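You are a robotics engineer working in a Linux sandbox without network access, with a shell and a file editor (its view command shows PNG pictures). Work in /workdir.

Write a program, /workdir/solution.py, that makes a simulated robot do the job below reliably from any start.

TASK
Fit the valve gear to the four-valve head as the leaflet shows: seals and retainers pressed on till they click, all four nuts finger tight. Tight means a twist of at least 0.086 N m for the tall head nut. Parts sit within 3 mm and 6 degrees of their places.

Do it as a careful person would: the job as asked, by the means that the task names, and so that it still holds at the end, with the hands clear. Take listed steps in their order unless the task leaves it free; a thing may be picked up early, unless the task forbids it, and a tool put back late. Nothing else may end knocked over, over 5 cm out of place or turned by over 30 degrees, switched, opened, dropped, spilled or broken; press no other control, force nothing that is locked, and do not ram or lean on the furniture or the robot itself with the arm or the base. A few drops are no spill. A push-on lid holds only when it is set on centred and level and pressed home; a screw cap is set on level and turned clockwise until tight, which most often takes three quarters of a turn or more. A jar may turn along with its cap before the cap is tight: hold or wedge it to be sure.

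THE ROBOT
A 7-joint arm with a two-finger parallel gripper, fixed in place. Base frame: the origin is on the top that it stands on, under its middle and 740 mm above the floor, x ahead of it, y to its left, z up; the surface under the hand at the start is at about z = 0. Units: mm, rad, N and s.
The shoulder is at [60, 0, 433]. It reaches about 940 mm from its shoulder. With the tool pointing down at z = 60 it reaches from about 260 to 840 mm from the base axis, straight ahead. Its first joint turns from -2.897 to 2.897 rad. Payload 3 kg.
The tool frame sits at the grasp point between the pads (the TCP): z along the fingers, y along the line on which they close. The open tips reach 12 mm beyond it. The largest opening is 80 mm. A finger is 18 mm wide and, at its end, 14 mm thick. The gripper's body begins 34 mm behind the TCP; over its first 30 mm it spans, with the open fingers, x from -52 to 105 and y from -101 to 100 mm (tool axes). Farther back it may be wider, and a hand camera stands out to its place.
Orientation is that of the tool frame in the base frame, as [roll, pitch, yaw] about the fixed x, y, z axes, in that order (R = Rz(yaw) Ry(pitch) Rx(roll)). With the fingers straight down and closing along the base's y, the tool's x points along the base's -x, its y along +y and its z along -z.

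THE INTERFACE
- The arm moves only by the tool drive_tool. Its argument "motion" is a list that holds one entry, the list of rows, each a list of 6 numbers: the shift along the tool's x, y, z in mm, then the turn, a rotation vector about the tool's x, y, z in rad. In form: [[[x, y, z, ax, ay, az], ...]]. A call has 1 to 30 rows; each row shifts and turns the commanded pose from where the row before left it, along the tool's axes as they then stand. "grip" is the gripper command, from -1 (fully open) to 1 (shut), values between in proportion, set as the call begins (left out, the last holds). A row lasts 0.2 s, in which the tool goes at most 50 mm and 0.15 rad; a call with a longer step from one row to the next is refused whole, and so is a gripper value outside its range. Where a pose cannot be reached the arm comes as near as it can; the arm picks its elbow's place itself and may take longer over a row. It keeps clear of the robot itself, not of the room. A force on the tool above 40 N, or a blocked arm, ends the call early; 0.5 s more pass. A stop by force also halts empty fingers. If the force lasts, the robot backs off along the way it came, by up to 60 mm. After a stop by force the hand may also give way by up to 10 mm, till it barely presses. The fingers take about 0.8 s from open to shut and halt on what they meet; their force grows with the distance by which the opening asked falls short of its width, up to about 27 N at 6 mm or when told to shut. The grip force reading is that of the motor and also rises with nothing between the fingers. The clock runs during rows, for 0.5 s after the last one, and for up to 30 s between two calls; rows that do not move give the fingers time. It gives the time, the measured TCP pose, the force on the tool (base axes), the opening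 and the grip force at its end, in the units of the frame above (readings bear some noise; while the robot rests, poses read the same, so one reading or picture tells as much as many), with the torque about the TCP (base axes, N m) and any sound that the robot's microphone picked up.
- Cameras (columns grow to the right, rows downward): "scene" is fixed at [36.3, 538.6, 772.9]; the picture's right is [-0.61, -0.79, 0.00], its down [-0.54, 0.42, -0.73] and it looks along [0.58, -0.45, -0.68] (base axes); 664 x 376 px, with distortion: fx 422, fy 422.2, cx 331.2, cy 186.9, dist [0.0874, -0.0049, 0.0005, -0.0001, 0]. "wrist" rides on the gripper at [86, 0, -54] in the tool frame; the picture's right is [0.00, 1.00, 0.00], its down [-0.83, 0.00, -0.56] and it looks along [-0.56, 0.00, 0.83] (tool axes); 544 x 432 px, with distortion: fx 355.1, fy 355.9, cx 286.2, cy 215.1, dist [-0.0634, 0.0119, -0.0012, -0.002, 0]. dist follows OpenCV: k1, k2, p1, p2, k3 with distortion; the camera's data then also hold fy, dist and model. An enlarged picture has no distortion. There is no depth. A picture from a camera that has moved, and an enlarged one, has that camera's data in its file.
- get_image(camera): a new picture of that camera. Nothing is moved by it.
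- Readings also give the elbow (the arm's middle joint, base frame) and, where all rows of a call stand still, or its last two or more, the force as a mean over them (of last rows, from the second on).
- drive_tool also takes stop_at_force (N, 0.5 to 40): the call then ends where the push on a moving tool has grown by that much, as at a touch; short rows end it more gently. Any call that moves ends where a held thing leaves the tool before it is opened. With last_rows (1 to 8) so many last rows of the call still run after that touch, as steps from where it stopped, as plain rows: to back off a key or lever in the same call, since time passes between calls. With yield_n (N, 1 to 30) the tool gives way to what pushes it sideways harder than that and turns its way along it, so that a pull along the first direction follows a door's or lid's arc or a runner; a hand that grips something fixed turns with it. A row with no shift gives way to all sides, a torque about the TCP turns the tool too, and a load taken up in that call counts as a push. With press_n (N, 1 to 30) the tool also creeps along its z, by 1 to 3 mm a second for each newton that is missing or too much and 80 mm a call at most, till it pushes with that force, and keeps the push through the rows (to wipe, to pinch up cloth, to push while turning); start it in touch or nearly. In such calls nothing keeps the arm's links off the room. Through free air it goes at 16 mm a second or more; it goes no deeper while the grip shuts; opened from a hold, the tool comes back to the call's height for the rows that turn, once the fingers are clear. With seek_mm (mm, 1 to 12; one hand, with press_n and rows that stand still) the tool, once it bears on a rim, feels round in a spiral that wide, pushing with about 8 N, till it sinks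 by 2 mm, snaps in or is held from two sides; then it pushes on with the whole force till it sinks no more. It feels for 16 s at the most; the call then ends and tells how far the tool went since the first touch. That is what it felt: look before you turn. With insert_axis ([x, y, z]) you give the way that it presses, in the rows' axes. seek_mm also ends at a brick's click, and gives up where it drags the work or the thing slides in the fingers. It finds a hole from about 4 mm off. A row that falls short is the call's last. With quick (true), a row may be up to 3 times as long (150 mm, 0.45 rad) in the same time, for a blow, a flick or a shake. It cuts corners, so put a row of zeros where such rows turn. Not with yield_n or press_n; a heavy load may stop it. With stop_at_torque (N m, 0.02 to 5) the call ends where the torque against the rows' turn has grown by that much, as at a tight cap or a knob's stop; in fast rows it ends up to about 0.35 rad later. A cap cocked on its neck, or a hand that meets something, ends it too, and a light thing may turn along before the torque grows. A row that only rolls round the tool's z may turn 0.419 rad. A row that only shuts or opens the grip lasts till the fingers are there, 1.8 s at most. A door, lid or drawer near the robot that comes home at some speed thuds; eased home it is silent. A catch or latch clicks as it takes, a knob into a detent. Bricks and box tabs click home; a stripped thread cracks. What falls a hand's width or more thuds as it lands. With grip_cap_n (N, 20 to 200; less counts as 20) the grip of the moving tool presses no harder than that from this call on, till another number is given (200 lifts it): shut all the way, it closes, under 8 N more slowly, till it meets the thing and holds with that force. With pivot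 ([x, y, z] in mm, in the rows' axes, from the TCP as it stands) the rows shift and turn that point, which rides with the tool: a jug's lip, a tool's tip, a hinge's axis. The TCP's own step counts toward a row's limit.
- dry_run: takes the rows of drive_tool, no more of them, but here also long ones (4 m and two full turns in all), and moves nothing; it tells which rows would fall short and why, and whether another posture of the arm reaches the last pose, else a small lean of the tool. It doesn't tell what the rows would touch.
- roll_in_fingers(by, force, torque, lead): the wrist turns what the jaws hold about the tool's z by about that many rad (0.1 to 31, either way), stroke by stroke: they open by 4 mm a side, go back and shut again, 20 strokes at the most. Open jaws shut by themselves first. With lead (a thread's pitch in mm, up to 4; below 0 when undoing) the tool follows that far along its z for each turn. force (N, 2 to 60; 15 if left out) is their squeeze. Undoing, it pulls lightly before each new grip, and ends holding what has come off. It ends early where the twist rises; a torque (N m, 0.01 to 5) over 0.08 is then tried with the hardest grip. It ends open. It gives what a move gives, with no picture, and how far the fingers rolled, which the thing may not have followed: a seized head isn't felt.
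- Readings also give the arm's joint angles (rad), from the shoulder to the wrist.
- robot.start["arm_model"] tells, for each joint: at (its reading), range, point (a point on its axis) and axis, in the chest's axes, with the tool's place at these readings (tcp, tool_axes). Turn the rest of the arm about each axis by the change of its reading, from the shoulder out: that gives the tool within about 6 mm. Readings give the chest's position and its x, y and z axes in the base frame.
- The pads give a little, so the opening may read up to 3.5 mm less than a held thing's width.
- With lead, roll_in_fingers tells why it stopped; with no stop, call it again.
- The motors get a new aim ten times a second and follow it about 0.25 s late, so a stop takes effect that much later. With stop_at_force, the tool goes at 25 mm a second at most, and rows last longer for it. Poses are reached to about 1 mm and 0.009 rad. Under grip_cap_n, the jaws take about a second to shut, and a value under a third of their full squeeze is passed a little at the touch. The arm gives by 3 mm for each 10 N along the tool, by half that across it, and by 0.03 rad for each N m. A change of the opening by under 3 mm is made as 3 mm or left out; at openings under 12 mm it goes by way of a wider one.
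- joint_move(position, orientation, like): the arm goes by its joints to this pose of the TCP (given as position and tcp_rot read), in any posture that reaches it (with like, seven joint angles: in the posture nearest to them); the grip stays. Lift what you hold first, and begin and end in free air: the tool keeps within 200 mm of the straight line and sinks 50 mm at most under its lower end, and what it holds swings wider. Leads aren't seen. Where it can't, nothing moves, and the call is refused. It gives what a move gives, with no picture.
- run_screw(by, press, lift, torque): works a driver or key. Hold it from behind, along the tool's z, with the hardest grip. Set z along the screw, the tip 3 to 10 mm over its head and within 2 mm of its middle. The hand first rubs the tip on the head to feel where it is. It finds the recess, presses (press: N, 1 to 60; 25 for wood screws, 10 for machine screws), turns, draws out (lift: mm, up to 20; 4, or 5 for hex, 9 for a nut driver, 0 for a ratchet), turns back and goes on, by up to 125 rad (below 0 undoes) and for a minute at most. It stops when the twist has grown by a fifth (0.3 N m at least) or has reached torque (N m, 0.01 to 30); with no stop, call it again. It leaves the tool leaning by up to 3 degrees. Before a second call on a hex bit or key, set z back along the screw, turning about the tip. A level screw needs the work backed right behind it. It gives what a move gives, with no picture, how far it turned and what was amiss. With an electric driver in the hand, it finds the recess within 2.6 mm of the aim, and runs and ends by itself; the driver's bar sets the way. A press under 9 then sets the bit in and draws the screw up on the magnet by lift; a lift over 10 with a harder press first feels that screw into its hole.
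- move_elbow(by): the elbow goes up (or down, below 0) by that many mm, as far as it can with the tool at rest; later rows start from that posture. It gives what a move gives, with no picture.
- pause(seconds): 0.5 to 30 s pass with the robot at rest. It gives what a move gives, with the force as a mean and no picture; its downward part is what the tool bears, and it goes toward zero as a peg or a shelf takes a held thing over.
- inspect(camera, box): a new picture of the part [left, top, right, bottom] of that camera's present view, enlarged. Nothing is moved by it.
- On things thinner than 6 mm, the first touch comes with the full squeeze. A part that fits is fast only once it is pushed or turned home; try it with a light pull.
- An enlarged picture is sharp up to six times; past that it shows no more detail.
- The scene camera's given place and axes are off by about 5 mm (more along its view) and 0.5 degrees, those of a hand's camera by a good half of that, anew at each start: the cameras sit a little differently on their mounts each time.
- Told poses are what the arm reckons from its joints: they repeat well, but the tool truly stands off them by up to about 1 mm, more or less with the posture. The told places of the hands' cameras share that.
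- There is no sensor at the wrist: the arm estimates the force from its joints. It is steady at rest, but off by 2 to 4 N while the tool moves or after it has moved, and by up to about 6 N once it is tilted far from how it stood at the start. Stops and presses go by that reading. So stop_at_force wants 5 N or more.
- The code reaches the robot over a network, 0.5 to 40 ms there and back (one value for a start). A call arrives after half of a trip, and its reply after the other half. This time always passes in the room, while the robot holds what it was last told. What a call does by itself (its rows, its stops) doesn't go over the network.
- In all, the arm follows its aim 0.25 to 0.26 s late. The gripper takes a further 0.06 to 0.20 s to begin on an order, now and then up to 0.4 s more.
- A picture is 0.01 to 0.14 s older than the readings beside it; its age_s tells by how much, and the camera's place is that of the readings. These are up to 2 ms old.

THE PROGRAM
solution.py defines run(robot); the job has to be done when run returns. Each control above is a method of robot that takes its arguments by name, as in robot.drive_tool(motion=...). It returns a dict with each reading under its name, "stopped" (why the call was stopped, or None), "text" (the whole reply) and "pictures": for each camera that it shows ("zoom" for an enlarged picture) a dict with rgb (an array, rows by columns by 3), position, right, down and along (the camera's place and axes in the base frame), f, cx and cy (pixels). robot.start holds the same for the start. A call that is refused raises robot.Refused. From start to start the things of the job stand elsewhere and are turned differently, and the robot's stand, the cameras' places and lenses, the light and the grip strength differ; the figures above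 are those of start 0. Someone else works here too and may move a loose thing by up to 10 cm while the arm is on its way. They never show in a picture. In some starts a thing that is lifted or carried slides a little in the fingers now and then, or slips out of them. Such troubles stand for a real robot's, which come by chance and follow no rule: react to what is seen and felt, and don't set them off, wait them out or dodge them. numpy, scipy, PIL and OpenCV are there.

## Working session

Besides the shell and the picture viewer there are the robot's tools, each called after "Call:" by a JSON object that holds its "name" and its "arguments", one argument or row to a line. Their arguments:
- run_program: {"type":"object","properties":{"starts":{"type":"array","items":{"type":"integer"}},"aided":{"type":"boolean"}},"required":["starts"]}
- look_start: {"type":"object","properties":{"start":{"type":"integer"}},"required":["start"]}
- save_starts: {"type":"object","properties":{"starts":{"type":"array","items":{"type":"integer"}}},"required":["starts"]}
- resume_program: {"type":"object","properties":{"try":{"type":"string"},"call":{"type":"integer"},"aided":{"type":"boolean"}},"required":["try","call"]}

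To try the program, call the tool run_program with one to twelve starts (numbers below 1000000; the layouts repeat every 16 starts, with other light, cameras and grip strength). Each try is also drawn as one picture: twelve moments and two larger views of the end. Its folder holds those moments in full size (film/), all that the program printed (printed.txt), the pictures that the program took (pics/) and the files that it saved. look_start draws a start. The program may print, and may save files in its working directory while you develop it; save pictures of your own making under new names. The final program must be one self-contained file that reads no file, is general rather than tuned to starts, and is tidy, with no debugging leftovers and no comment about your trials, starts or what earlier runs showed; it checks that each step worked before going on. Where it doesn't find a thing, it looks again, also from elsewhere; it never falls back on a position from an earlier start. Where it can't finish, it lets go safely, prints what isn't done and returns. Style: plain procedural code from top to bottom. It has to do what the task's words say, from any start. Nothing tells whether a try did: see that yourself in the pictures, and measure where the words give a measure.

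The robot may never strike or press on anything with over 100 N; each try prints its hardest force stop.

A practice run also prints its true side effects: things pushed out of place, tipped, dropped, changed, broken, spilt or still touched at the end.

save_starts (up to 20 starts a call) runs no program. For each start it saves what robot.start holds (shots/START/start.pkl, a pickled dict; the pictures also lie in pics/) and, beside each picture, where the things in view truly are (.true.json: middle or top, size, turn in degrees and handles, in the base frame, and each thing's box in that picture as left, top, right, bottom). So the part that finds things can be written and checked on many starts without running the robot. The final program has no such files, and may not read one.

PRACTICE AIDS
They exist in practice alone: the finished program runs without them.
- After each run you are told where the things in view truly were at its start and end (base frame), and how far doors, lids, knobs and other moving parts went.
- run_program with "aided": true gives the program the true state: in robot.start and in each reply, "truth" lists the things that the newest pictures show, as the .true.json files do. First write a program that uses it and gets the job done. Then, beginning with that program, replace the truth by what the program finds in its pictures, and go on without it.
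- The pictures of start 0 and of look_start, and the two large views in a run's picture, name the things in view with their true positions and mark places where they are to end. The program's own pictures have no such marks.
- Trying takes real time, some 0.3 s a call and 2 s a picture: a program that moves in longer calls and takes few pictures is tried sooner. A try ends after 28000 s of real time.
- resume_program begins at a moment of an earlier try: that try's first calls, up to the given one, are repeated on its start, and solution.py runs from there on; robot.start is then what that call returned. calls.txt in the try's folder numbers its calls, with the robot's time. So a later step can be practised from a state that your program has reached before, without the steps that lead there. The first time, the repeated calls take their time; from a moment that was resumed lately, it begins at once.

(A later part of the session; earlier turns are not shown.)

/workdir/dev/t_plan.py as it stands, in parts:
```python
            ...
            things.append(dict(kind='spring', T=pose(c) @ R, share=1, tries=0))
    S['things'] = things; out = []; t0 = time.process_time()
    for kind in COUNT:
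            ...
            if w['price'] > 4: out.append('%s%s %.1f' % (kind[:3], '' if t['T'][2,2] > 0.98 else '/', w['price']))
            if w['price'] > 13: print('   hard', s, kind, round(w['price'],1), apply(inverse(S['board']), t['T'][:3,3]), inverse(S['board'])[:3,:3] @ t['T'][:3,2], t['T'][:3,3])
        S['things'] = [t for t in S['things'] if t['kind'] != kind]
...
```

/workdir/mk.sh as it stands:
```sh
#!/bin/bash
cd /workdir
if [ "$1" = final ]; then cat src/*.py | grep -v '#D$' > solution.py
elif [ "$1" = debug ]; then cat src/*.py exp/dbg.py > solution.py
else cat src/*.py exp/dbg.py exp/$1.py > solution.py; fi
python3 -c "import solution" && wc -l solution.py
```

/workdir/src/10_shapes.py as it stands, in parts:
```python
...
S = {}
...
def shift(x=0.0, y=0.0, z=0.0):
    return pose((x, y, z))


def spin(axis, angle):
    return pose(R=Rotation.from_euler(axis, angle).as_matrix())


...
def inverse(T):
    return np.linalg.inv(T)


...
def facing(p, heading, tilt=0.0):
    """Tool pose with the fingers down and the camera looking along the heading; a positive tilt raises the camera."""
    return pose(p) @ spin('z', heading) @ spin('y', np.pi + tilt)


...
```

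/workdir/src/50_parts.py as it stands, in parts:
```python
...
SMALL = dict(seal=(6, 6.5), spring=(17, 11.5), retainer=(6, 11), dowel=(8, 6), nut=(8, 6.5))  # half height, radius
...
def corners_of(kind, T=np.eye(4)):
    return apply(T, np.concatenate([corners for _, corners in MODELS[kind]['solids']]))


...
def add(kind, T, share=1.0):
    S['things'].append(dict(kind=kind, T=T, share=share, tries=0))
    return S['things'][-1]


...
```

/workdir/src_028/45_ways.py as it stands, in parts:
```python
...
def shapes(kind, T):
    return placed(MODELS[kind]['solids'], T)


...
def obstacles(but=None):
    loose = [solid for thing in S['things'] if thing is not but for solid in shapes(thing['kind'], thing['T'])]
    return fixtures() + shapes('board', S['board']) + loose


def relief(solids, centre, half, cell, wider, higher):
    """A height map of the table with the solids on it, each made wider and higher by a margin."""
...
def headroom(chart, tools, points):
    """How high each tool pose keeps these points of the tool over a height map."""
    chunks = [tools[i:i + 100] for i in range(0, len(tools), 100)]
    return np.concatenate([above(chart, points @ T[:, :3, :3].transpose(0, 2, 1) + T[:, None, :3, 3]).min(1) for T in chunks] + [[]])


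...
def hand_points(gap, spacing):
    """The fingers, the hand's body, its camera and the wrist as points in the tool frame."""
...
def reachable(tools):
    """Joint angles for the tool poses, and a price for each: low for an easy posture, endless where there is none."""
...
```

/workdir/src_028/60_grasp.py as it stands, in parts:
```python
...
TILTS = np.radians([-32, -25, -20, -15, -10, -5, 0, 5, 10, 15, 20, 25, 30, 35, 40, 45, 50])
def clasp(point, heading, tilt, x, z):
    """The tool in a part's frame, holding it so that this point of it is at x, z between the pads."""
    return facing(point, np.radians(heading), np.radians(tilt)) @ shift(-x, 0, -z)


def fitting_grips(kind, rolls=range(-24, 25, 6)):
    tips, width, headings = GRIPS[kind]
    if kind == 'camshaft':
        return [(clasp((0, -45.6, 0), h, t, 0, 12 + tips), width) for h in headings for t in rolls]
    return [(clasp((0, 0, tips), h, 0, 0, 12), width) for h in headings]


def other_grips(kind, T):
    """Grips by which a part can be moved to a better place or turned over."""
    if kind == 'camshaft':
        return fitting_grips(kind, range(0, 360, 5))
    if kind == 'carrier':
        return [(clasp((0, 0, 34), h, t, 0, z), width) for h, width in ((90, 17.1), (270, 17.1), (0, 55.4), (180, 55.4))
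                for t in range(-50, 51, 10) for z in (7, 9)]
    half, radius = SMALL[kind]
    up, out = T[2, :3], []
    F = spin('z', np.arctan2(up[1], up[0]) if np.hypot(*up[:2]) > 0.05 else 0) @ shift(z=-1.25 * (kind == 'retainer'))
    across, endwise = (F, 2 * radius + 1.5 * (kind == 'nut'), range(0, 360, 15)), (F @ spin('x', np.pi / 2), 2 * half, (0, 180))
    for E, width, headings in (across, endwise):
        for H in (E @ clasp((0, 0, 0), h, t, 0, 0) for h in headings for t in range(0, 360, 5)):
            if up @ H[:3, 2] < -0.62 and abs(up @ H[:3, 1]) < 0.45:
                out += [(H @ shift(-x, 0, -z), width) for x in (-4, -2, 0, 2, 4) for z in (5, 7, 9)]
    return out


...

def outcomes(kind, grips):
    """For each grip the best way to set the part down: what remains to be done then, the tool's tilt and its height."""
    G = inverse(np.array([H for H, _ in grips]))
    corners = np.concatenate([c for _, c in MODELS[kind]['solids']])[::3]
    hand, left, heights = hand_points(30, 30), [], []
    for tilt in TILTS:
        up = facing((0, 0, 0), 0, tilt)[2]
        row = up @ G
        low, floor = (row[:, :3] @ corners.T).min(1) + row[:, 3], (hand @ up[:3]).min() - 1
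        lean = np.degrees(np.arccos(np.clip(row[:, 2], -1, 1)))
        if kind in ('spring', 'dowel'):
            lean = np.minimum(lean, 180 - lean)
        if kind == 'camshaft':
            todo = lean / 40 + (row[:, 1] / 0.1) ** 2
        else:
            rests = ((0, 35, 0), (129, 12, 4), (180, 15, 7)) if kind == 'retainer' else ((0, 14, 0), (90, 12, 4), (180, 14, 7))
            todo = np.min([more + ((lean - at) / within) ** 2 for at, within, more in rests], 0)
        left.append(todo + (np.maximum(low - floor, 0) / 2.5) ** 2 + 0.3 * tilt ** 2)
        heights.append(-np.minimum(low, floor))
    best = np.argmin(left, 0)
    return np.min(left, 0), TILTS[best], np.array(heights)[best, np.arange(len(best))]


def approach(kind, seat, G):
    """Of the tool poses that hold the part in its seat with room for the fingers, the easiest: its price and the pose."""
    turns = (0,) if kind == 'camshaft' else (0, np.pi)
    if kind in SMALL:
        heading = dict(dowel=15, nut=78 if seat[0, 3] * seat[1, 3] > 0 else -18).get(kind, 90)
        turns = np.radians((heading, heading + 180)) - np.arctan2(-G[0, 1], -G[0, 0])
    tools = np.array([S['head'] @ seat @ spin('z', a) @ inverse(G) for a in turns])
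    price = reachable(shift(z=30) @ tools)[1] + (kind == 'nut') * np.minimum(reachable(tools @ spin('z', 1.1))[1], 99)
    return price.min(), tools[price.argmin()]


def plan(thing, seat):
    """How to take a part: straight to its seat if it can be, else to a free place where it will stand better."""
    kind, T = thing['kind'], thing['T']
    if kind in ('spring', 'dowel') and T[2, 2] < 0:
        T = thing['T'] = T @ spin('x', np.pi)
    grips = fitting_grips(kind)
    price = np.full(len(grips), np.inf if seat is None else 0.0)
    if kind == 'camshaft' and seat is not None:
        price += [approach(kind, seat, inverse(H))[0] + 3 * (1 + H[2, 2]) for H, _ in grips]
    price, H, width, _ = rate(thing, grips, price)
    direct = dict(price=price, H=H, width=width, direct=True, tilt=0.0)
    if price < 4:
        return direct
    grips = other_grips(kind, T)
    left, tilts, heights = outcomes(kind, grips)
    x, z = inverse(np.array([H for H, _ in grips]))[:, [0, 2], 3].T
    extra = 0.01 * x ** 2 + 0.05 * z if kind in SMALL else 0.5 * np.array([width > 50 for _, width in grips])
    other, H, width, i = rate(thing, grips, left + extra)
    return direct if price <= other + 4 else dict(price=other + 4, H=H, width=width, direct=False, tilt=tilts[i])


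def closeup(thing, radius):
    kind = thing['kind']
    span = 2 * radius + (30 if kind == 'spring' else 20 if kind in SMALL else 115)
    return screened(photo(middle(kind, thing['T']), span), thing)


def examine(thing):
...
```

```bash
cd /workdir && python3 - <<'EOF'
p='src/60_grasp.py'; s=open(p).read()
a=s.index('def other_grips('); b=s.index('def outcomes(')
s=s[:a]+'''def turning_grips(kind, T):
    """Square grips by which a part can be moved to a better place or turned over."""
    if kind == 'camshaft':
        return fitting_grips(kind, range(0, 360, 5))
    if kind == 'carrier':
        return [(clasp((0, 0, 34), h, t, 0, z), width) for h, width in ((90, 17.1), (270, 17.1), (0, 55.4), (180, 55.4))
                for t in range(-50, 51, 10) for z in (7, 9)]
    half, radius = SMALL[kind]
    up, out = T[2, :3], []
    F = spin('z', np.arctan2(up[1], up[0]) if np.hypot(*up[:2]) > 0.05 else 0) @ shift(z=-1.25 * (kind == 'retainer'))
    across, endwise = (F, 2 * radius + 1.5 * (kind == 'nut'), range(0, 360, 15)), (F @ spin('x', np.pi / 2), 2 * half, (0, 180))
    offsets = [shift(-x, 0, -z) for x in (-4, -2, 0, 2, 4) for z in (5, 7, 9)]
    for E, width, headings in (across, endwise):
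        for H in (E @ clasp((0, 0, 0), h, t, 0, 0) for h in headings for t in range(0, 360, 5)):
            if up @ H[:3, 2] < -0.62 and abs(up @ H[:3, 1]) < 0.45:
                out += [(H @ offset, width) for offset in offsets]
    return out


def freeing_grips(kind, T):
    """Grips from any side and with less room to spare, for a part that has to be got out of a tight place."""
    if kind not in SMALL:
        centre, rolls, width = ((0, 0, 0), np.radians(range(0, 360, 10)), 26) if kind == 'camshaft' else ((0, 0, 34), [0], 14)
        return [(spin('y', a) @ clasp(centre, h, t, 0, z), width)
                for a in rolls for h in (90, 270) for t in range(-50, 51, 5) for z in (4, 7, 10)]
    corners, out = corners_of(kind), []
    offsets = [shift(-x, 0, -z) for x in (-5.5, -3, 0, 3, 5.5) for z in (6, 8, 10)]
    for tool in (facing(T[:3, 3], h, t) for h in np.radians(range(0, 360, 10)) for t in np.radians(range(-50, 51, 10))):
        for H in (inverse(T) @ tool @ spin('x', lean) for lean in (-0.4, -0.2, 0, 0.2, 0.4)):
            extent = corners @ H[:3, 1]
            H, width = H @ shift(y=(extent.max() + extent.min()) / 2), np.round(np.ptp(extent)) - 3
            out += [(H @ offset, width) for offset in offsets]
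    return out


def opening(width):
    return min(width + 8, 80)


def rate(thing, grips, price):
    """The price of each grip, with what it takes to reach it and how near it comes to other things."""
    T = thing['T']
    tools, widths = T @ np.array([H for H, _ in grips]), np.array([width for _, width in grips])
    price = np.where(tools[:, 2, 2] < -0.62, price + 6 * tools[:, 2, 1] ** 2, np.inf)
    for failed in thing['failed']:
        price += 3.0 * (np.sum(tools[:, :3, :3] * failed[:3, :3], (1, 2)) > 2.9)
    others, own = obstacles(thing), relief(shapes(thing['kind'], T), T[:3, 3], 260, 1, 0.3, 0)[0]
    for margin, spacing, fine in ((0.6, 30, np.inf), (0.6, 2.5, np.inf), (2, 2.5, 2.0), (4, 2.5, 0.8), (7, 2.5, 0.3)):
        heights, corner, cell = relief(others, T[:3, 3], 260, 1, margin, 1.0)
        chart = np.maximum(heights, own), corner, cell
        for width in set(widths[np.isfinite(price)]):
            i = np.flatnonzero(np.isfinite(price) & (widths == width))
            price[i[headroom(chart, tools[i], hand_points(opening(width), spacing)) <= 0]] += fine
        i = np.flatnonzero(np.isfinite(price))
        if spacing == 30 and len(i):
            _, first, same = np.unique(tools[i, :3, :3].reshape(-1, 9).round(2), axis=0, return_index=True, return_inverse=True)
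            reach, over = (reachable(shift(z=z) @ tools[i[first]])[1] for z in (0, 45))
            price[i] += (reach + 0.3 * np.minimum(over, 5))[same.ravel()]
        elif len(i):
            price[price > price.min() + 3.1] = np.inf
    return price


'''+s[b:]
a=s.index('def plan('); b=s.index('def closeup(')
s=s[:a]+'''def plan(thing, seat):
    """How to take a part: straight to its seat if it can be, else to a free place where it will stand better."""
    kind, T = thing['kind'], thing['T']
    if kind in ('spring', 'dowel') and T[2, 2] < 0:
        T = thing['T'] = T @ spin('x', np.pi)
    grips = fitting_grips(kind)
    price = np.full(len(grips), np.inf if seat is None else 0.0)
    if kind == 'camshaft' and seat is not None:
        price += [approach(kind, seat, inverse(H))[0] + 3 * (1 + H[2, 2]) for H, _ in grips]
    price = rate(thing, grips, price)
    H, width = grips[price.argmin()]
    way = dict(price=price.min(), H=H, width=width, direct=True, tilt=0.0)
    for source, surcharge, worth_trying in ((turning_grips, 4, 4), (freeing_grips, 7, 11)):
        if way['price'] > worth_trying:
            grips = source(kind, T)
            left, tilts = outcomes(kind, grips)
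            x, z = inverse(np.array([H for H, _ in grips]))[:, [0, 2], 3].T
            widths = np.array([width for _, width in grips])
            extra = 0.01 * x ** 2 + 0.05 * z + 0.3 * (widths - widths.min()) * (source is freeing_grips)
            price = rate(thing, grips, surcharge + left + (extra if kind in SMALL else 0.5 * (widths > 50)))
            i = price.argmin()
            if price[i] < way['price']:
                way = dict(price=price[i], H=grips[i][0], width=widths[i], direct=False, tilt=tilts[i])
    return way


'''+s[b:]
a=s.index('def outcomes('); b=s.index('def approach(')
s=s[:a]+'''def outcomes(kind, grips):
    """For each grip the best way to set the part down: how much remains to be done then, and the tool's tilt."""
    G = inverse(np.array([H for H, _ in grips]))
    corners, hand, left = corners_of(kind)[::3], hand_points(30, 30), []
    for tilt in TILTS:
        up = facing((0, 0, 0), 0, tilt)[2]
        row = up @ G
        drop = (row[:, :3] @ corners.T).min(1) + row[:, 3] - (hand @ up[:3]).min() + 1
        lean = np.degrees(np.arccos(np.clip(row[:, 2], -1, 1)))
        if kind in ('spring', 'dowel'):
            lean = np.minimum(lean, 180 - lean)
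        if kind == 'camshaft':
            todo = lean / 40 + (row[:, 1] / 0.1) ** 2
        else:
            rests = ((0, 35, 0), (129, 12, 4), (180, 15, 7)) if kind == 'retainer' else ((0, 14, 0), (90, 12, 4), (180, 14, 7))
            todo = np.min([more + ((lean - at) / within) ** 2 for at, within, more in rests], 0)
        left.append(todo + (np.maximum(drop, 0) / 2.5) ** 2 + 0.3 * tilt ** 2)
    return np.min(left, 0), TILTS[np.argmin(left, 0)]


'''+s[b:]
open(p,'w').write(s)
p='src/50_parts.py'; s=open(p).read()
s=s.replace("share=share, tries=0))","share=share, tries=0, failed=[]))")
open(p,'w').write(s)
p='dev/t_plan.py'; s=open(p).read()
s=s.replace("    S['things'] = things;","    for t in things: t['failed'] = []\n    things = [t for t in things if not (s == 2 and t['T'][2,3] > 30 and t['kind']=='retainer')]\n    if s == 2:\n        for t in things:\n            if t['kind']=='spring' and abs(t['T'][0,3]-811)<1: t['T'] = shift(817.8,371.9,11.5) @ spin('y', np.pi/2)\n    S['things'] = things;")
s=s.replace("if w['price'] > 13: print('   hard', s, kind, round(w['price'],1),","if w['price'] > 10.5: print('   hard', s, kind, round(w['price'],1), 'w', w['width'], 'z', (t['T'] @ w['H'])[:3,2], ")
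open(p,'w').write(s)
EOF
./mk.sh debug; python3 dev/t_plan.py 0 1 2 3 4 5 6 7 > /tmp/a.txt & python3 dev/t_plan.py 8 9 10 11 12 13 14 15 > /tmp/b.txt; wait; cat /tmp/a.txt /tmp/b.txt
```

```text
1636 solution.py
   hard 0 nut 12.7 w 16.0 z [-0.66 -0.38 -0.64] [338.02 -70.35  18.5 ] [ 0.65 -0.76 -0.  ] [201.21  80.9   18.5 ]
0 20 sea 4.9, sea 4.5, sea 4.5, spr 4.4, dow 4.7, car 4.7, nut/ 12.7, nut/ 8.6, nut/ 5.2, nut/ 5.1 | cpu 9
1 20 sea 4.6, sea 4.9, sea 5.3, ret 4.7, ret 5.6, cam/ 4.9, car 4.3, nut/ 5.2, nut/ 8.5, nut/ 9.7, nut/ 5.0 | cpu 6
   hard 2 seal 12.4 w 13.0 z [-0.   -0.17 -0.98] [  55.56 -163.93    6.5 ] [ 0.8 -0.6  0. ] [484.66 374.24   6.5 ]
   hard 2 spring 20.2 w 35.0 z [ 0.56  0.35 -0.75] [-277.57 -161.29   11.5 ] [-1.  0.  0.] [817.8 371.9  11.5]
   hard 2 retainer 11.2 w 19.0 z [ 0.    0.17 -0.98] [-184.56  137.75   10.  ] [-0.12  0.89  0.44] [725.05  72.77  10.  ]
2 19 sea/ 12.4, sea 4.8, spr 4.5, spr/ 20.2, ret/ 11.2, nut/ 5.4, nut/ 8.5, nut/ 5.0, nut/ 5.2 | cpu 8
   hard 3 seal 12.4 w 13.0 z [-0.  0. -1.] [-163.67  143.24    6.5 ] [-0.68  0.73  0.  ] [603.83 116.56   6.5 ]
   hard 3 dowel inf w 12 z [ 0.  0. -1.] [269.61 146.18   8.  ] [0. 0. 1.] [170.55 113.67   8.  ]
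3 20 sea/ 12.4, sea 4.5, ret 4.5, dow inf, car 4.9, nut/ 8.4, nut/ 5.0, nut/ 5.2, nut/ 8.5 | cpu 7
4 19 sea 4.9, ret/ 8.6, cam/ 7.2, car 4.8, nut/ 5.2, nut 4.4, nut/ 5.3, nut/ 8.4 | cpu 6
5 19 sea 4.5, sea 5.9, spr/ 8.3, spr/ 8.5, ret 4.7, ret 4.7, car 4.7, nut/ 8.4, nut/ 5.5, nut/ 8.7, nut/ 4.9 | cpu 6
6 20 car 4.9, nut/ 5.7, nut/ 8.8, nut/ 5.0, nut/ 9.0 | cpu 5
   hard 7 retainer inf w 13 z [ 0. -0. -1.] [-323.14 -168.39    6.  ] [0. 0. 1.] [ 378.85 -763.36    6.  ]
   hard 7 nut 13.5 w 19.0 z [ 0.17  0.   -0.98] [ -3.8  103.59  18.5 ] [ 0.74 -0.67  0.  ] [ 106.87 -444.02   18.5 ]
   hard 7 nut 13.0 w 18.0 z [-0.17  0.03 -0.98] [  29.08 -167.28    6.5 ] [ 0.61  0.79 -0.  ] [ 377.74 -411.13    6.5 ]
7 19 sea 4.8, sea 4.6, spr/ 8.3, ret inf, dow/ 8.6, car 4.8, nut 5.0, nut/ 8.9, nut/ 13.5, nut/ 13.0 | cpu 8
   hard 8 retainer inf w 13 z [-0. -0. -1.] [-290.17 -164.07    6.  ] [-0. -0.  1.] [780.76 423.96   6.  ]
   hard 8 nut 13.5 w 18.0 z [-0.03  0.17 -0.98] [ -7.57 103.07  18.5 ] [-0.79 -0.61  0.  ] [498.09 156.89  18.5 ]
8 19 sea 4.5, spr/ 8.3, ret inf, ret 4.9, car 4.8, nut/ 8.4, nut/ 8.7, nut/ 13.5, nut/ 5.0 | cpu 8
9 20 sea 4.6, sea 4.8, spr/ 5.5, ret/ 8.6, dow/ 5.1, car 4.8, nut/ 5.2, nut/ 8.4, nut/ 9.2, nut/ 5.0 | cpu 7
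   hard 10 spring 16.9 w 28.0 z [-0.52  0.4  -0.75] [-381.05  111.92   11.5 ] [0. 1. 0.] [196.  -13.   11.5]
10 19 sea 4.7, spr 4.5, spr/ 16.9, ret 5.0, cam/ 5.7, nut/ 8.4, nut/ 10.4, nut/ 6.5 | cpu 7
   hard 11 retainer inf w 13 z [ 0.  0. -1.] [-336.11 -168.82    6.  ] [0. 0. 1.] [ 817.99 -352.4     6.  ]
   hard 11 nut 14.0 w 19.0 z [-0.49  0.41 -0.77] [370.13 -40.02   6.5 ] [-0.46 -0.89  0.  ] [227.13  55.34   6.5 ]
11 20 spr/ 8.3, ret inf, ret 4.6, ret 5.3, cam 7.4, car 4.7, nut/ 8.9, nut/ 8.5, nut/ 9.8, nut/ 14.0 | cpu 8
   hard 12 nut 11.2 w 13.0 z [ 0.45  0.49 -0.75] [132.01  53.47  18.5 ] [ 0.14  0.99 -0.  ] [ 328.69 -106.17   18.5 ]
12 20 spr/ 5.9, ret 4.9, ret 4.7, dow 4.6, car 5.0, nut/ 11.2, nut/ 5.2, nut/ 5.4, nut/ 9.6 | cpu 7
13 19 ret/ 8.6, ret 7.5, ret 4.7, nut/ 8.5, nut/ 5.1, nut/ 5.7, nut/ 9.1 | cpu 5
14 20 sea 5.2, sea/ 8.8, car 5.9, nut/ 8.6, nut/ 8.8, nut/ 6.6, nut/ 8.5 | cpu 5
   hard 15 spring 15.2 w 28.0 z [-0.   -0.17 -0.98] [ -7.99 169.04  11.5 ] [-1. -0.  0.] [498.   91.   11.5]
   hard 15 spring 15.4 w 29.0 z [-0.  0. -1.] [-58.99 157.02  11.5 ] [1.   0.02 0.  ] [549.  103.   11.5]
15 19 sea 5.0, sea 6.0, spr/ 15.2, spr/ 15.4, ret 10.4, car 4.8, nut/ 8.4, nut/ 8.4, nut/ 8.5 | cpu 9
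```

```bash
cd /workdir && wc -l src/* && cat mk.sh
```

```text
  255 src/10_shapes.py
  164 src/20_vision.py
  182 src/30_robot.py
   67 src/40_scene.py
  132 src/45_ways.py
  281 src/50_parts.py
  288 src/60_grasp.py
  235 src/70_fit.py
 1604 total
#!/bin/bash
cd /workdir
if [ "$1" = final ]; then cat src/*.py | grep -v '#D$' > solution.py
elif [ "$1" = debug ]; then cat src/*.py exp/dbg.py > solution.py
else cat src/*.py exp/dbg.py exp/$1.py > solution.py; fi
python3 -c "import solution" && wc -l solution.py
```

```bash
cd /workdir && cat src/10_shapes.py src/20_vision.py
```

```text
"""Fit the valve gear to the four-valve head: seals, springs, retainers, camshaft, dowels, carrier, nuts.

Everything is located by matching edge models to the hand camera's pictures. Lengths are in mm, angles in rad,
poses are 4 x 4 matrices in the base frame unless said otherwise.
"""
import cv2
import numpy as np
from scipy.spatial.transform import Rotation

S = {}


# ---------------------------------------------------------------- poses

def pose(p=(0, 0, 0), R=np.eye(3)):
    T = np.eye(4)
    T[:3, :3], T[:3, 3] = R, p
    return T


def shift(x=0.0, y=0.0, z=0.0):
    return pose((x, y, z))


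def spin(axis, angle):
    return pose(R=Rotation.from_euler(axis, angle).as_matrix())


def twist(vector):
    return Rotation.from_rotvec(vector).as_matrix()


def rotvec(R):
    return Rotation.from_matrix(R).as_rotvec()


def inverse(T):
    return np.linalg.inv(T)


def apply(T, P):
    return np.asarray(P, float) @ T[:3, :3].T + T[:3, 3]


def unit(v):
    return v / (np.linalg.norm(v, axis=-1, keepdims=True) + 1e-12)


def angle(a, b):
    return float(np.arccos(np.clip(unit(np.asarray(a, float)) @ unit(np.asarray(b, float)), -1, 1)))


def apart(A, B):
    return float(np.linalg.norm(A[:3, 3] - B[:3, 3]))


def askew(A, B):
    return float(np.linalg.norm(rotvec(A[:3, :3].T @ B[:3, :3])))


def bearing(T):
    return float(np.arctan2(T[1, 0], T[0, 0]))


def facing(p, heading, tilt=0.0):
    """Tool pose with the fingers down and the camera looking along the heading; a positive tilt raises the camera."""
    return pose(p) @ spin('z', heading) @ spin('y', np.pi + tilt)


# ---------------------------------------------------------------- edge models

def loft(lo, hi, rims=(1, 1), sides=True, T=np.eye(4)):
    """A convex solid between two like polygons: its edges (ends, face normals, sharpness), face planes and corners."""
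    lo, hi = apply(T, lo), apply(T, hi)
    mid = (lo.mean(0) + hi.mean(0)) / 2
    lo2, hi2 = np.roll(lo, -1, 0), np.roll(hi, -1, 0)
    side = unit(np.cross(hi2 - lo, hi - lo2))
    side *= np.sign(np.sum(side * (lo + hi2 - 2 * mid), 1))[:, None]
    up = unit(np.cross(lo - lo.mean(0), lo2 - lo.mean(0)).sum(0))
    up = np.tile(up * np.sign(up @ (hi.mean(0) - mid)), (len(lo), 1))
    before = np.roll(side, 1, 0)
    sharp = np.sum(side * before, 1) < 0.7
    groups = [(lo, lo2, side, -up, sharp | True), (hi, hi2, side, up, sharp | True), (lo, hi, side, before, sharp)]
    edges = [np.c_[g] for g, wanted in zip(groups, (*rims, sides)) if wanted]
    normals = np.r_[side, -up[:1], up[:1]]
    planes = np.c_[normals, np.sum(normals * np.r_[lo, lo[:1], hi[:1]], 1)]
    return np.concatenate(edges + [np.zeros((0, 13))]), planes, np.r_[lo, hi]


def level(outline, z):
    return np.c_[outline, np.full(len(outline), float(z))]


def circle(r, at=(0, 0), n=32):
    a = np.arange(n) * 2 * np.pi / n
    return np.c_[at[0] + r * np.cos(a), at[1] + r * np.sin(a)]


def rounded(a, b, r):
    t = np.linspace(0, np.pi / 2, 7)
    return np.concatenate([np.c_[sx * (a - r) + r * np.cos(t + k * np.pi / 2), sy * (b - r) + r * np.sin(t + k * np.pi / 2)]
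                           for k, (sx, sy) in enumerate([(1, 1), (-1, 1), (-1, -1), (1, -1)])])


def prism(outline, z0, z1, **kw):
    return loft(level(outline, z0), level(outline, z1), **kw)


def cone(r0, z0, r1, z1, at=(0, 0), n=32, **kw):
    return loft(level(circle(r0, at, n), z0), level(circle(r1, at, n), z1), **kw)


def rod(r, z0, z1, at=(0, 0), n=32, **kw):
    return cone(r, z0, r, z1, at, n, **kw)


def block(x0, x1, y0, y1, z0, z1, **kw):
    return prism([(x0, y0), (x1, y0), (x1, y1), (x0, y1)], z0, z1, **kw)


def lathe(*profile):
    return [cone(r0, z0, r1, z1, rims=(k == 0 or profile[k - 1][1] == z0, 1))
            for k, ((r0, z0), (r1, z1)) in enumerate(zip(profile, profile[1:])) if z1 > z0]


def line(points, normal, closed=False, T=np.eye(4)):
    """An edge on a face, such as the rim of a hole."""
    P = apply(T, points)
    a, b = (P, np.roll(P, -1, 0)) if closed else (P[:-1], P[1:])
    n = np.tile(T[:3, :3] @ normal, (len(a), 1))
    return np.c_[a, b, n, n, np.ones(len(a))], None, None


def ring(r, z, side=1, at=(0, 0)):
    return line(level(circle(r, at), z), (0, 0, side), True)


def model(pieces, step=1.0):
    E = np.concatenate([p[0] for p in pieces])
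    count = np.maximum(1, np.round(np.linalg.norm(E[:, 3:6] - E[:, :3], axis=1) / step)).astype(int)
    i = np.repeat(np.arange(len(E)), count)
    t = (np.concatenate([np.arange(c) for c in count]) + 0.5) / count[i]
    E, span = E[i], (E[:, 3:6] - E[:, :3])[i]
    return dict(P=E[:, :3] + span * t[:, None], D=span / count[i, None], N1=E[:, 6:9], N2=E[:, 9:12], sharp=E[:, 12] > 0,
                solids=[p[1:] for p in pieces if p[1] is not None])


def placed(solids, T):
    """The solids (planes, corners) of a model at a pose."""
    out = []
    for planes, corners in solids:
        n = planes[:, :3] @ T[:3, :3].T
        out.append((np.c_[n, planes[:, 3] + n @ T[:3, 3]], apply(T, corners)))
    return out


STEMS = [(33, 15), (33, -15), (-33, 15), (-33, -15)]
STUDS = [(23, 44), (-23, -44), (23, -44), (-23, 44)]
BOARD_TOP, PLATE_TOP, FLOOR_TOP, HEAD_LIFT = 12.0, 22.15, 66.65, 0.65  # over the table
BEARING_TOP, STEM_TOP, STUD_TOP = 89.0, 110.0, 121.0  # in the head's frame


def head_model():
    """The head on its plate: x points to the dark port, the camshaft's gear belongs at -y."""
    out = [block(-87, 87, -79, 79, 12, 21.5, rims=(0, 1), sides=False),
           prism(rounded(56, 68, 16), 21.5, 66, rims=(0, 0), sides=False),
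           line(level(rounded(56, 68, 16), 70.65), (0, 0, 1), True),
           line(level(rounded(52.2, 64.2, 12.5), 70.65), (0, 0, 1), True)]
    for s in (-1, 1):
        out += [rod(15, 50, 70, rims=(0, 0), sides=False, T=shift(z=44) @ spin('y', s * np.pi / 2)),
                block(-13, 13, s * 36, s * 52, 66, 77, rims=(0, 0), sides=False)]
    for at in STEMS:
        out += [ring(12.5, 66, at=at), rod(8, 66, 69, at, rims=(0, 1)), rod(5, 69, 76, at, rims=(0, 1)),
                rod(2.45, 76, 109, at, rims=(0, 0)), cone(2.45, 109, 1.65, STEM_TOP, at, rims=(0, 1))]
    for at in STUDS:
        sx, sy = np.sign(at)
        out += [rod(3.75, BEARING_TOP, 119.55, at, rims=(sx != sy, 0)), cone(3.75, 119.55, 2.77, STUD_TOP, at, rims=(0, 1)),
                block(sx * 13.1, sx * 32, sy * 36, sy * 52, 66, BEARING_TOP, rims=(0, 1), sides=False),
                ring(4.2, 21.5, at=(sx * 78, sy * 70))]
    return model(out + [ring(6.1, BEARING_TOP, at=at) for at in STUDS[:2]])


def camshaft_model(lobed=True):
    """The shaft lies along y with the gear at -y; the lobes' noses point up and outwards."""
    along = spin('x', -np.pi / 2)
    back, nose = np.linspace(0.88, 2 * np.pi - 0.88, 17), np.linspace(-0.88, 0.88, 6)
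    lobe = np.r_[np.c_[11 * np.cos(back), 11 * np.sin(back)], np.c_[9.6 + 4.9 * np.cos(nose), 4.9 * np.sin(nose)]]
    out = [rod(7.95, -54, 38.3, rims=(0, 0), T=along), rod(17, -59, -53.9, T=along)]
    for s in (-1, 1):
        out += [rod(12.85, s * 38.3, s * 49.7, T=along), rod(15.1, s * 32.25, s * 35.3, T=along),
                prism(lobe if lobed else circle(11), s * 4.9, s * 17.1, T=along @ spin('z', s * 0.9 - np.pi / 2))]
    return model(out)


def carrier_model():
    """The origin is in the middle of the face that sits on the bearings."""
    out = [block(-8.55, 8.55, -27.7, 27.7, 23.8, 39, rims=(0, 1)), block(-8.5, 8.5, -37.3, 37.3, 18, 23.8, rims=(0, 1))]
    for s in (-1, 1):
        fork = [(s * 9, -8.7), (s * 30, -19.15), (s * 30, 19.15), (s * 9, 8.7)]
        out += [block(-32, 32, s * 35.9, s * 52, 0, 22.9), prism(fork, 23, 28.7, rims=(0, 0), sides=False),
                line(level(fork[:2], 28.7), (0, 0, 1)), line(level(fork[2:], 28.7), (0, 0, 1))]
    for at in STEMS:
        out += [rod(4.55, 28.7, 31.8, at, n=6, rims=(0, 1)), rod(2.2, 31.8, 34.2, at, n=16, rims=(0, 1))]
    return model(out + [ring(4.5, 22.9, at=at) for at in STUDS])


def board_model():
    """The board with its cleats and pegs, in the frame of the head that it carries."""
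    out = [block(-349.2, 349.2, -149, 129, -1, BOARD_TOP, rims=(0, 1), sides=False)]
    out += [block(x - 2.8, x + 2.8, y - 4.9, y + 4.9, BOARD_TOP, 24.2, rims=(0, 1)) for x in (138, 162) for y in (-9, 79)]
    for s in (-1, 1):
        out += [block(s * 88.7, s * 98.4, -24.7, 24.7, BOARD_TOP, 19, rims=(0, 1)),
                block(-30, 30, s * 80.7, s * 90.2, BOARD_TOP, 19, rims=(0, 1))]
    return model(out, 2)


def leaflet_model():
    """The leaning card with the room behind it. The origin is in the middle of its foot."""
    lean = spin('x', np.pi / 3)
    frames = [line([(d - 210, d, 0), (210 - d, d, 0), (210 - d, 315 - e, 0), (d - 210, 315 - e, 0)], (0, 0, 1), True, lean)
              for d, e in ((0, 0), (5.5, 33))]
    side = [(0, 0), (157.5, 272.8), (165, 272.8), (165, 0)]
    return model(frames + [loft(*([(x, y, z) for y, z in side] for x in (-210, 210)), rims=(0, 0), sides=False)], 4)


def pads_model(gap):
    """The edges of the finger pads that the hand camera sees, in the tool frame."""
    out = []
    for s in (-1, 1):
        T = shift(y=s * gap / 2) @ np.diag([1.0, s, 1, 1])
        out += [line([(8.77, 0.5, -5.4), (8.77, 8.9, -5.4)], (1, 0, -1), T=T),
                line([(8.77, 9.42, -4.7), (8.77, 9.47, 8)], (1, 0, 0), T=T),
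                line(level([(8.77, 0), (2.22, 0), (0, 1.55), (-2.22, 0), (-8.77, 0), (-8.77, 7.9)], -5.4), (0, 0, -1), T=T),
                line([(8.77, 0, -5.4), (8.77, 0, 1.15), (8.77, 1.55, 3.37), (8.77, 0, 5.6), (8.77, 0, 8)], (1, 0, 0), T=T),
                line([(7.3, 1, 10.96), (7.3, 8.4, 10.96)], (1, 0, 1), T=T),
                line([(8.77, 14.34, -3.9), (8.77, 14.18, 8)], (1, 0, 0), T=T)]
    return model(out, 0.5)


MODELS = dict(
    head=head_model(), board=board_model(), leaflet=leaflet_model(),
    camshaft=camshaft_model(), shaft=camshaft_model(False), carrier=carrier_model(),
    seal=model(lathe((6.5, -6), (6.5, 1), (5.2, 2.8), (5.2, 3.45), (5.6, 3.45), (5.6, 4.2), (5, 4.2), (5, 5.35), (4.4, 6))
               + [ring(2.72, 6), ring(5.2, -6, -1)], 0.6),
    spring=model([rod(11.2, -15.6, 15.6), ring(8.2, 15.6), ring(8.2, -15.6, -1)], 0.8),
    retainer=model(lathe((7, -6), (7.8, -5.2), (7.8, -3), (11, -3), (11, 0.5), (6.5, 1.25), (6.5, 6))
                   + [ring(2.72, 6), ring(3.57, -6, -1)], 0.6),
    dowel=model(lathe((5.5, -8), (6, -7.45), (6, 7.45), (5.5, 8)) + [ring(4.7, 8), ring(4.7, -8, -1)], 0.6),
    nut=model([rod(8.15, -8, -6.45), rod(7.5, -6.45, 8, n=6, rims=(0, 1)), ring(4.3, 8), ring(4.3, -8, -1)], 0.6))
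MODELS['coil'] = model([rod(11.2, -15.6, 15.6)], 0.8)
MODELS['coil']['sharp'][:] = False
STAND = [block(-200, 148, -132, 219, 0, 101)[1:], rod(85, 100, 330, (55, 0), 12)[1:]]
RIM = [block(*box, 66, 70.7)[1:] for s in (-1, 1) for box in ((s * 52, s * 56, -60, 60), (-48, 48, s * 64, s * 68))]


# ---------------------------------------------------------------- matching models to pictures

def project(pic, P):
    c = (np.atleast_2d(P) - pic['T'][:3, 3]) @ pic['T'][:3, :3]
    return c[:, :2] / np.maximum(c[:, 2:], 1) * pic['f'] + pic['c'], c[:, 2]


def sight(pic, uv):
    uv = np.atleast_2d(uv)
    return unit(np.c_[(uv - pic['c']) / pic['f'], np.ones(len(uv))] @ pic['T'][:3, :3].T)


def at_height(pic, uv, z):
    d, eye = sight(pic, uv), pic['T'][:3, 3]
    return eye + d * ((z - eye[2]) / d[:, 2])[:, None]


def hidden(P, eye, solids, slack=0.12):
    out = np.zeros(len(P), bool)
    rays = unit(P - eye)
    for planes, corners in solids:
        corners = unit(corners - eye)
        middle = unit(corners.mean(0))
        spread = (corners @ middle).min()
        i = np.flatnonzero(~out & ((rays @ middle >= spread) | (spread < 0.1)))
        if len(i):
            a, b = P[i] @ planes[:, :3].T - planes[:, 3] + slack, planes[:, :3] @ eye - planes[:, 3] + slack
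            t = a / (a - b + 1e-12)
            out[i] = np.maximum(np.where(a > b, t, 0).max(1), 0) < np.minimum(np.where(a < b, t, 1).min(1), 1)
    return out


def showing(M, T, pic):
    """Indices of the model's edge points that this picture should show."""
    eye = apply(inverse(T), pic['T'][:3, 3])
    d = eye - M['P']
    f1, f2 = np.sum(M['N1'] * d, 1) > 0, np.sum(M['N2'] * d, 1) > 0
    i = np.flatnonzero(np.where(M['sharp'], f1 | f2, f1 != f2))
    uv, z = project(pic, apply(T, M['P'][i]))
    i = i[np.all((uv > 3) & (uv < np.array(pic['rgb'].shape[1::-1]) - 4), 1) & (z > 20)]
    i = i[~hidden(M['P'][i], eye, M['solids'])]
    return i[~hidden(apply(T, M['P'][i]), pic['T'][:3, 3], pic['screens'])]


def outline(M, T, pic):
    """The edge points that show: place, pixel, normal in the picture, length in mm and pixels per mm."""
    i = showing(M, T, pic)
    X = apply(T, M['P'][i])
    uv, z = project(pic, X)
    t = project(pic, X + M['D'][i] @ T[:3, :3].T * 0.01)[0] - uv
    scale = pic['f'] / np.maximum(z, 1)
    return X, uv, unit(t[:, ::-1] * (1, -1)), np.linalg.norm(t, axis=1) * 100 / scale, scale


def sample(image, uv):
    uv = uv.astype(np.float32)
    return cv2.remap(image, uv[..., 0], uv[..., 1], cv2.INTER_LINEAR, borderMode=cv2.BORDER_REPLICATE)


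def snap(pic, uv, n, reach):
    """Offset along each normal to the likeliest edge within reach (pixels), and how clear that edge is."""
    step = max(reach / 7, 0.5)
    k = np.arange(-12, 13) * step
    side = n[:, None, ::-1] * (1, -1) * max(step, 1.0)
    grid = uv[:, None] + n[:, None] * k[:, None]
    key = ('blurred', round(step * 0.8))
    if key not in pic:
        pic[key] = cv2.GaussianBlur(pic['rgb'].astype(np.float32), (0, 0), max(key[1], 0.7))
    a, b, c = (sample(pic[key], grid + side * s) for s in (-1, 0, 1))
    m = (a + b + c) / 3
    across = np.linalg.norm(m[:, 2:] - m[:, :-2], axis=2)
    along = np.linalg.norm(a - c, axis=2)[:, 1:-1] * min(step, 1.0)
    g = (np.maximum(across - along, 0) / (m[:, 1:-1].mean(2) + 25) / min(step, 1.0))[:, 1:-1]
    peak = (across[:, 1:-1] >= across[:, 2:]) & (across[:, 1:-1] >= across[:, :-2])
    clear = peak * g ** 2 / (g ** 2 + 0.07 ** 2)
    j = (clear * (g + 1e-6) ** 0.25 * np.exp(-(k[2:-2] / reach) ** 2)).argmax(1)
    r = np.arange(len(j))
    left, top, right = across[r, j], across[r, j + 1], across[r, j + 2]
    return k[j + 2] + step * np.clip(0.5 * (left - right) / (left - 2 * top + right - 1e-9), -0.5, 0.5), clear[r, j]


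def fit(M, T, pics, reaches, loose=(20, 20, 20, 1, 1, 1), axes=np.eye(3)):
    """Pull the pose onto the pictures' edges. loose: how freely it may shift and turn along the given axes."""
    total, prior = np.zeros(6), 1 / np.array(loose, float) ** 2
    for reach in reaches:
        terms = []
        for pic in pics:
            X, uv, n, length, scale = outline(M, T, pic)
            if len(X) >= 5:
                span = max(reach * np.median(scale), 1.5)
                off, clear = snap(pic, uv, n, span)
                g = np.c_[n, -np.sum(n * (uv - pic['c']), 1) / pic['f']] @ pic['T'][:3, :3].T
                terms.append((np.c_[g @ axes, np.cross(X - T[:3, 3], g) @ axes], off / scale, 0.45 * span / scale,
                              clear * length / (0.2 ** 2 + (1.5 / scale) ** 2 + (0.5 * reach) ** 2)))
        if not terms:
            break
        J, e, tolerance, weight = map(np.concatenate, zip(*terms))
        d = np.zeros(6)
        for soft in (2, 1.4, 1, 1):
            w = weight / (1 + ((e - J @ d) / tolerance / soft) ** 2) ** 2
            d = np.linalg.solve(J.T * w @ J + np.diag(prior), J.T * w @ e - prior * total)
        total += d
        T = pose(T[:3, 3] + axes @ d[:3], twist(axes @ d[3:]) @ T[:3, :3])
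    return T


def agreement(M, T, pics, tolerance=0.25):
    """Length of model edge that the pictures confirm, and the length that they should show."""
    found = total = 0.0
    for pic in pics:
        X, uv, n, length, scale = outline(M, T, pic)
        if len(X) >= 5:
            span = max(tolerance * np.median(scale), 1.0)
            off, clear = snap(pic, uv, n, span * 1.5)
            found += np.sum(length * clear * np.exp(-0.5 * (off / span) ** 2))
            total += length.sum()
    return found, total + 1e-6


def grain(pic, shrink):
    """Edge directions (as doubled angles) of the picture, shrunk by that factor."""
    key = ('grain', shrink)
    if key not in pic:
        image = cv2.resize(pic['rgb'].astype(np.float32), None, fx=1 / shrink, fy=1 / shrink, interpolation=cv2.INTER_AREA)
        image = cv2.GaussianBlur(np.log(image + 25), (0, 0), 0.7)
        gx, gy = cv2.Sobel(image, -1, 1, 0, scale=0.25), cv2.Sobel(image, -1, 0, 1, scale=0.25)
        xx, yy, xy = (gx * gx).sum(2), (gy * gy).sum(2), (gx * gy).sum(2)
        pic[key] = np.dstack([xx - yy, 2 * xy]) / (xx + yy + 0.12 ** 2)[..., None]
        if 'blank' in pic:
            pic[key][cv2.resize(pic['blank'].astype(np.uint8), xx.shape[::-1]) > 0] = 0
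    return pic[key]


def slide(M, T, pic, radius, density=2.0):
    """The best level shift of this pose within the radius, by matching edge directions, with its worth."""
    X, uv, n, length, scale = outline(M, T, pic)
    if len(X) < 10:
        return -1e9, T
    k = max(1.0, round(np.median(scale) / density * 2) / 2)
    q = (uv + 0.5) / k - 0.5
    r = int(radius * np.median(scale) / k) + 1
    lo = np.floor(q.min(0)).astype(int)
    size = np.ceil(q.max(0)).astype(int) - lo + 2
    stamp = np.zeros((size[1], size[0], 2), np.float32)
    i = np.round(q - lo).astype(int)
    np.add.at(stamp, (i[:, 1], i[:, 0]), np.c_[n[:, 0] ** 2 - n[:, 1] ** 2, 2 * n[:, 0] * n[:, 1]] * length[:, None])
    area = cv2.warpAffine(grain(pic, k), np.float32([[1, 0, r - lo[0]], [0, 1, r - lo[1]]]), tuple(map(int, size + 2 * r)),
                          flags=cv2.INTER_NEAREST)
    _, best, _, at = cv2.minMaxLoc(cv2.matchTemplate(area, stamp, cv2.TM_CCORR))
    moved = project(pic, T[:3, 3])[0] + (np.array(at) - r) * k
    return best - 0.25 * length.sum(), pose(at_height(pic, moved, T[2, 3])[0], T[:3, :3])


def search(M, guesses, pics, radius, reaches, keep=4, density=2.0, **kw):
    """The pose that the pictures bear out best: its worth, the confirmed share of its edges and the pose."""
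    ranked = sorted((slide(M, T, pics[0], radius, density) for T in guesses), key=lambda c: -c[0])
    out = []
    for _, T in ranked[:keep]:
        T = fit(M, slide(M, T, pics[0], radius / 2, density)[1], pics, reaches, **kw)
        found, total = agreement(M, T, pics, reaches[-1])
        out.append((found - 0.4 * total, found / total, T))
    return max(out, key=lambda c: c[0])
```

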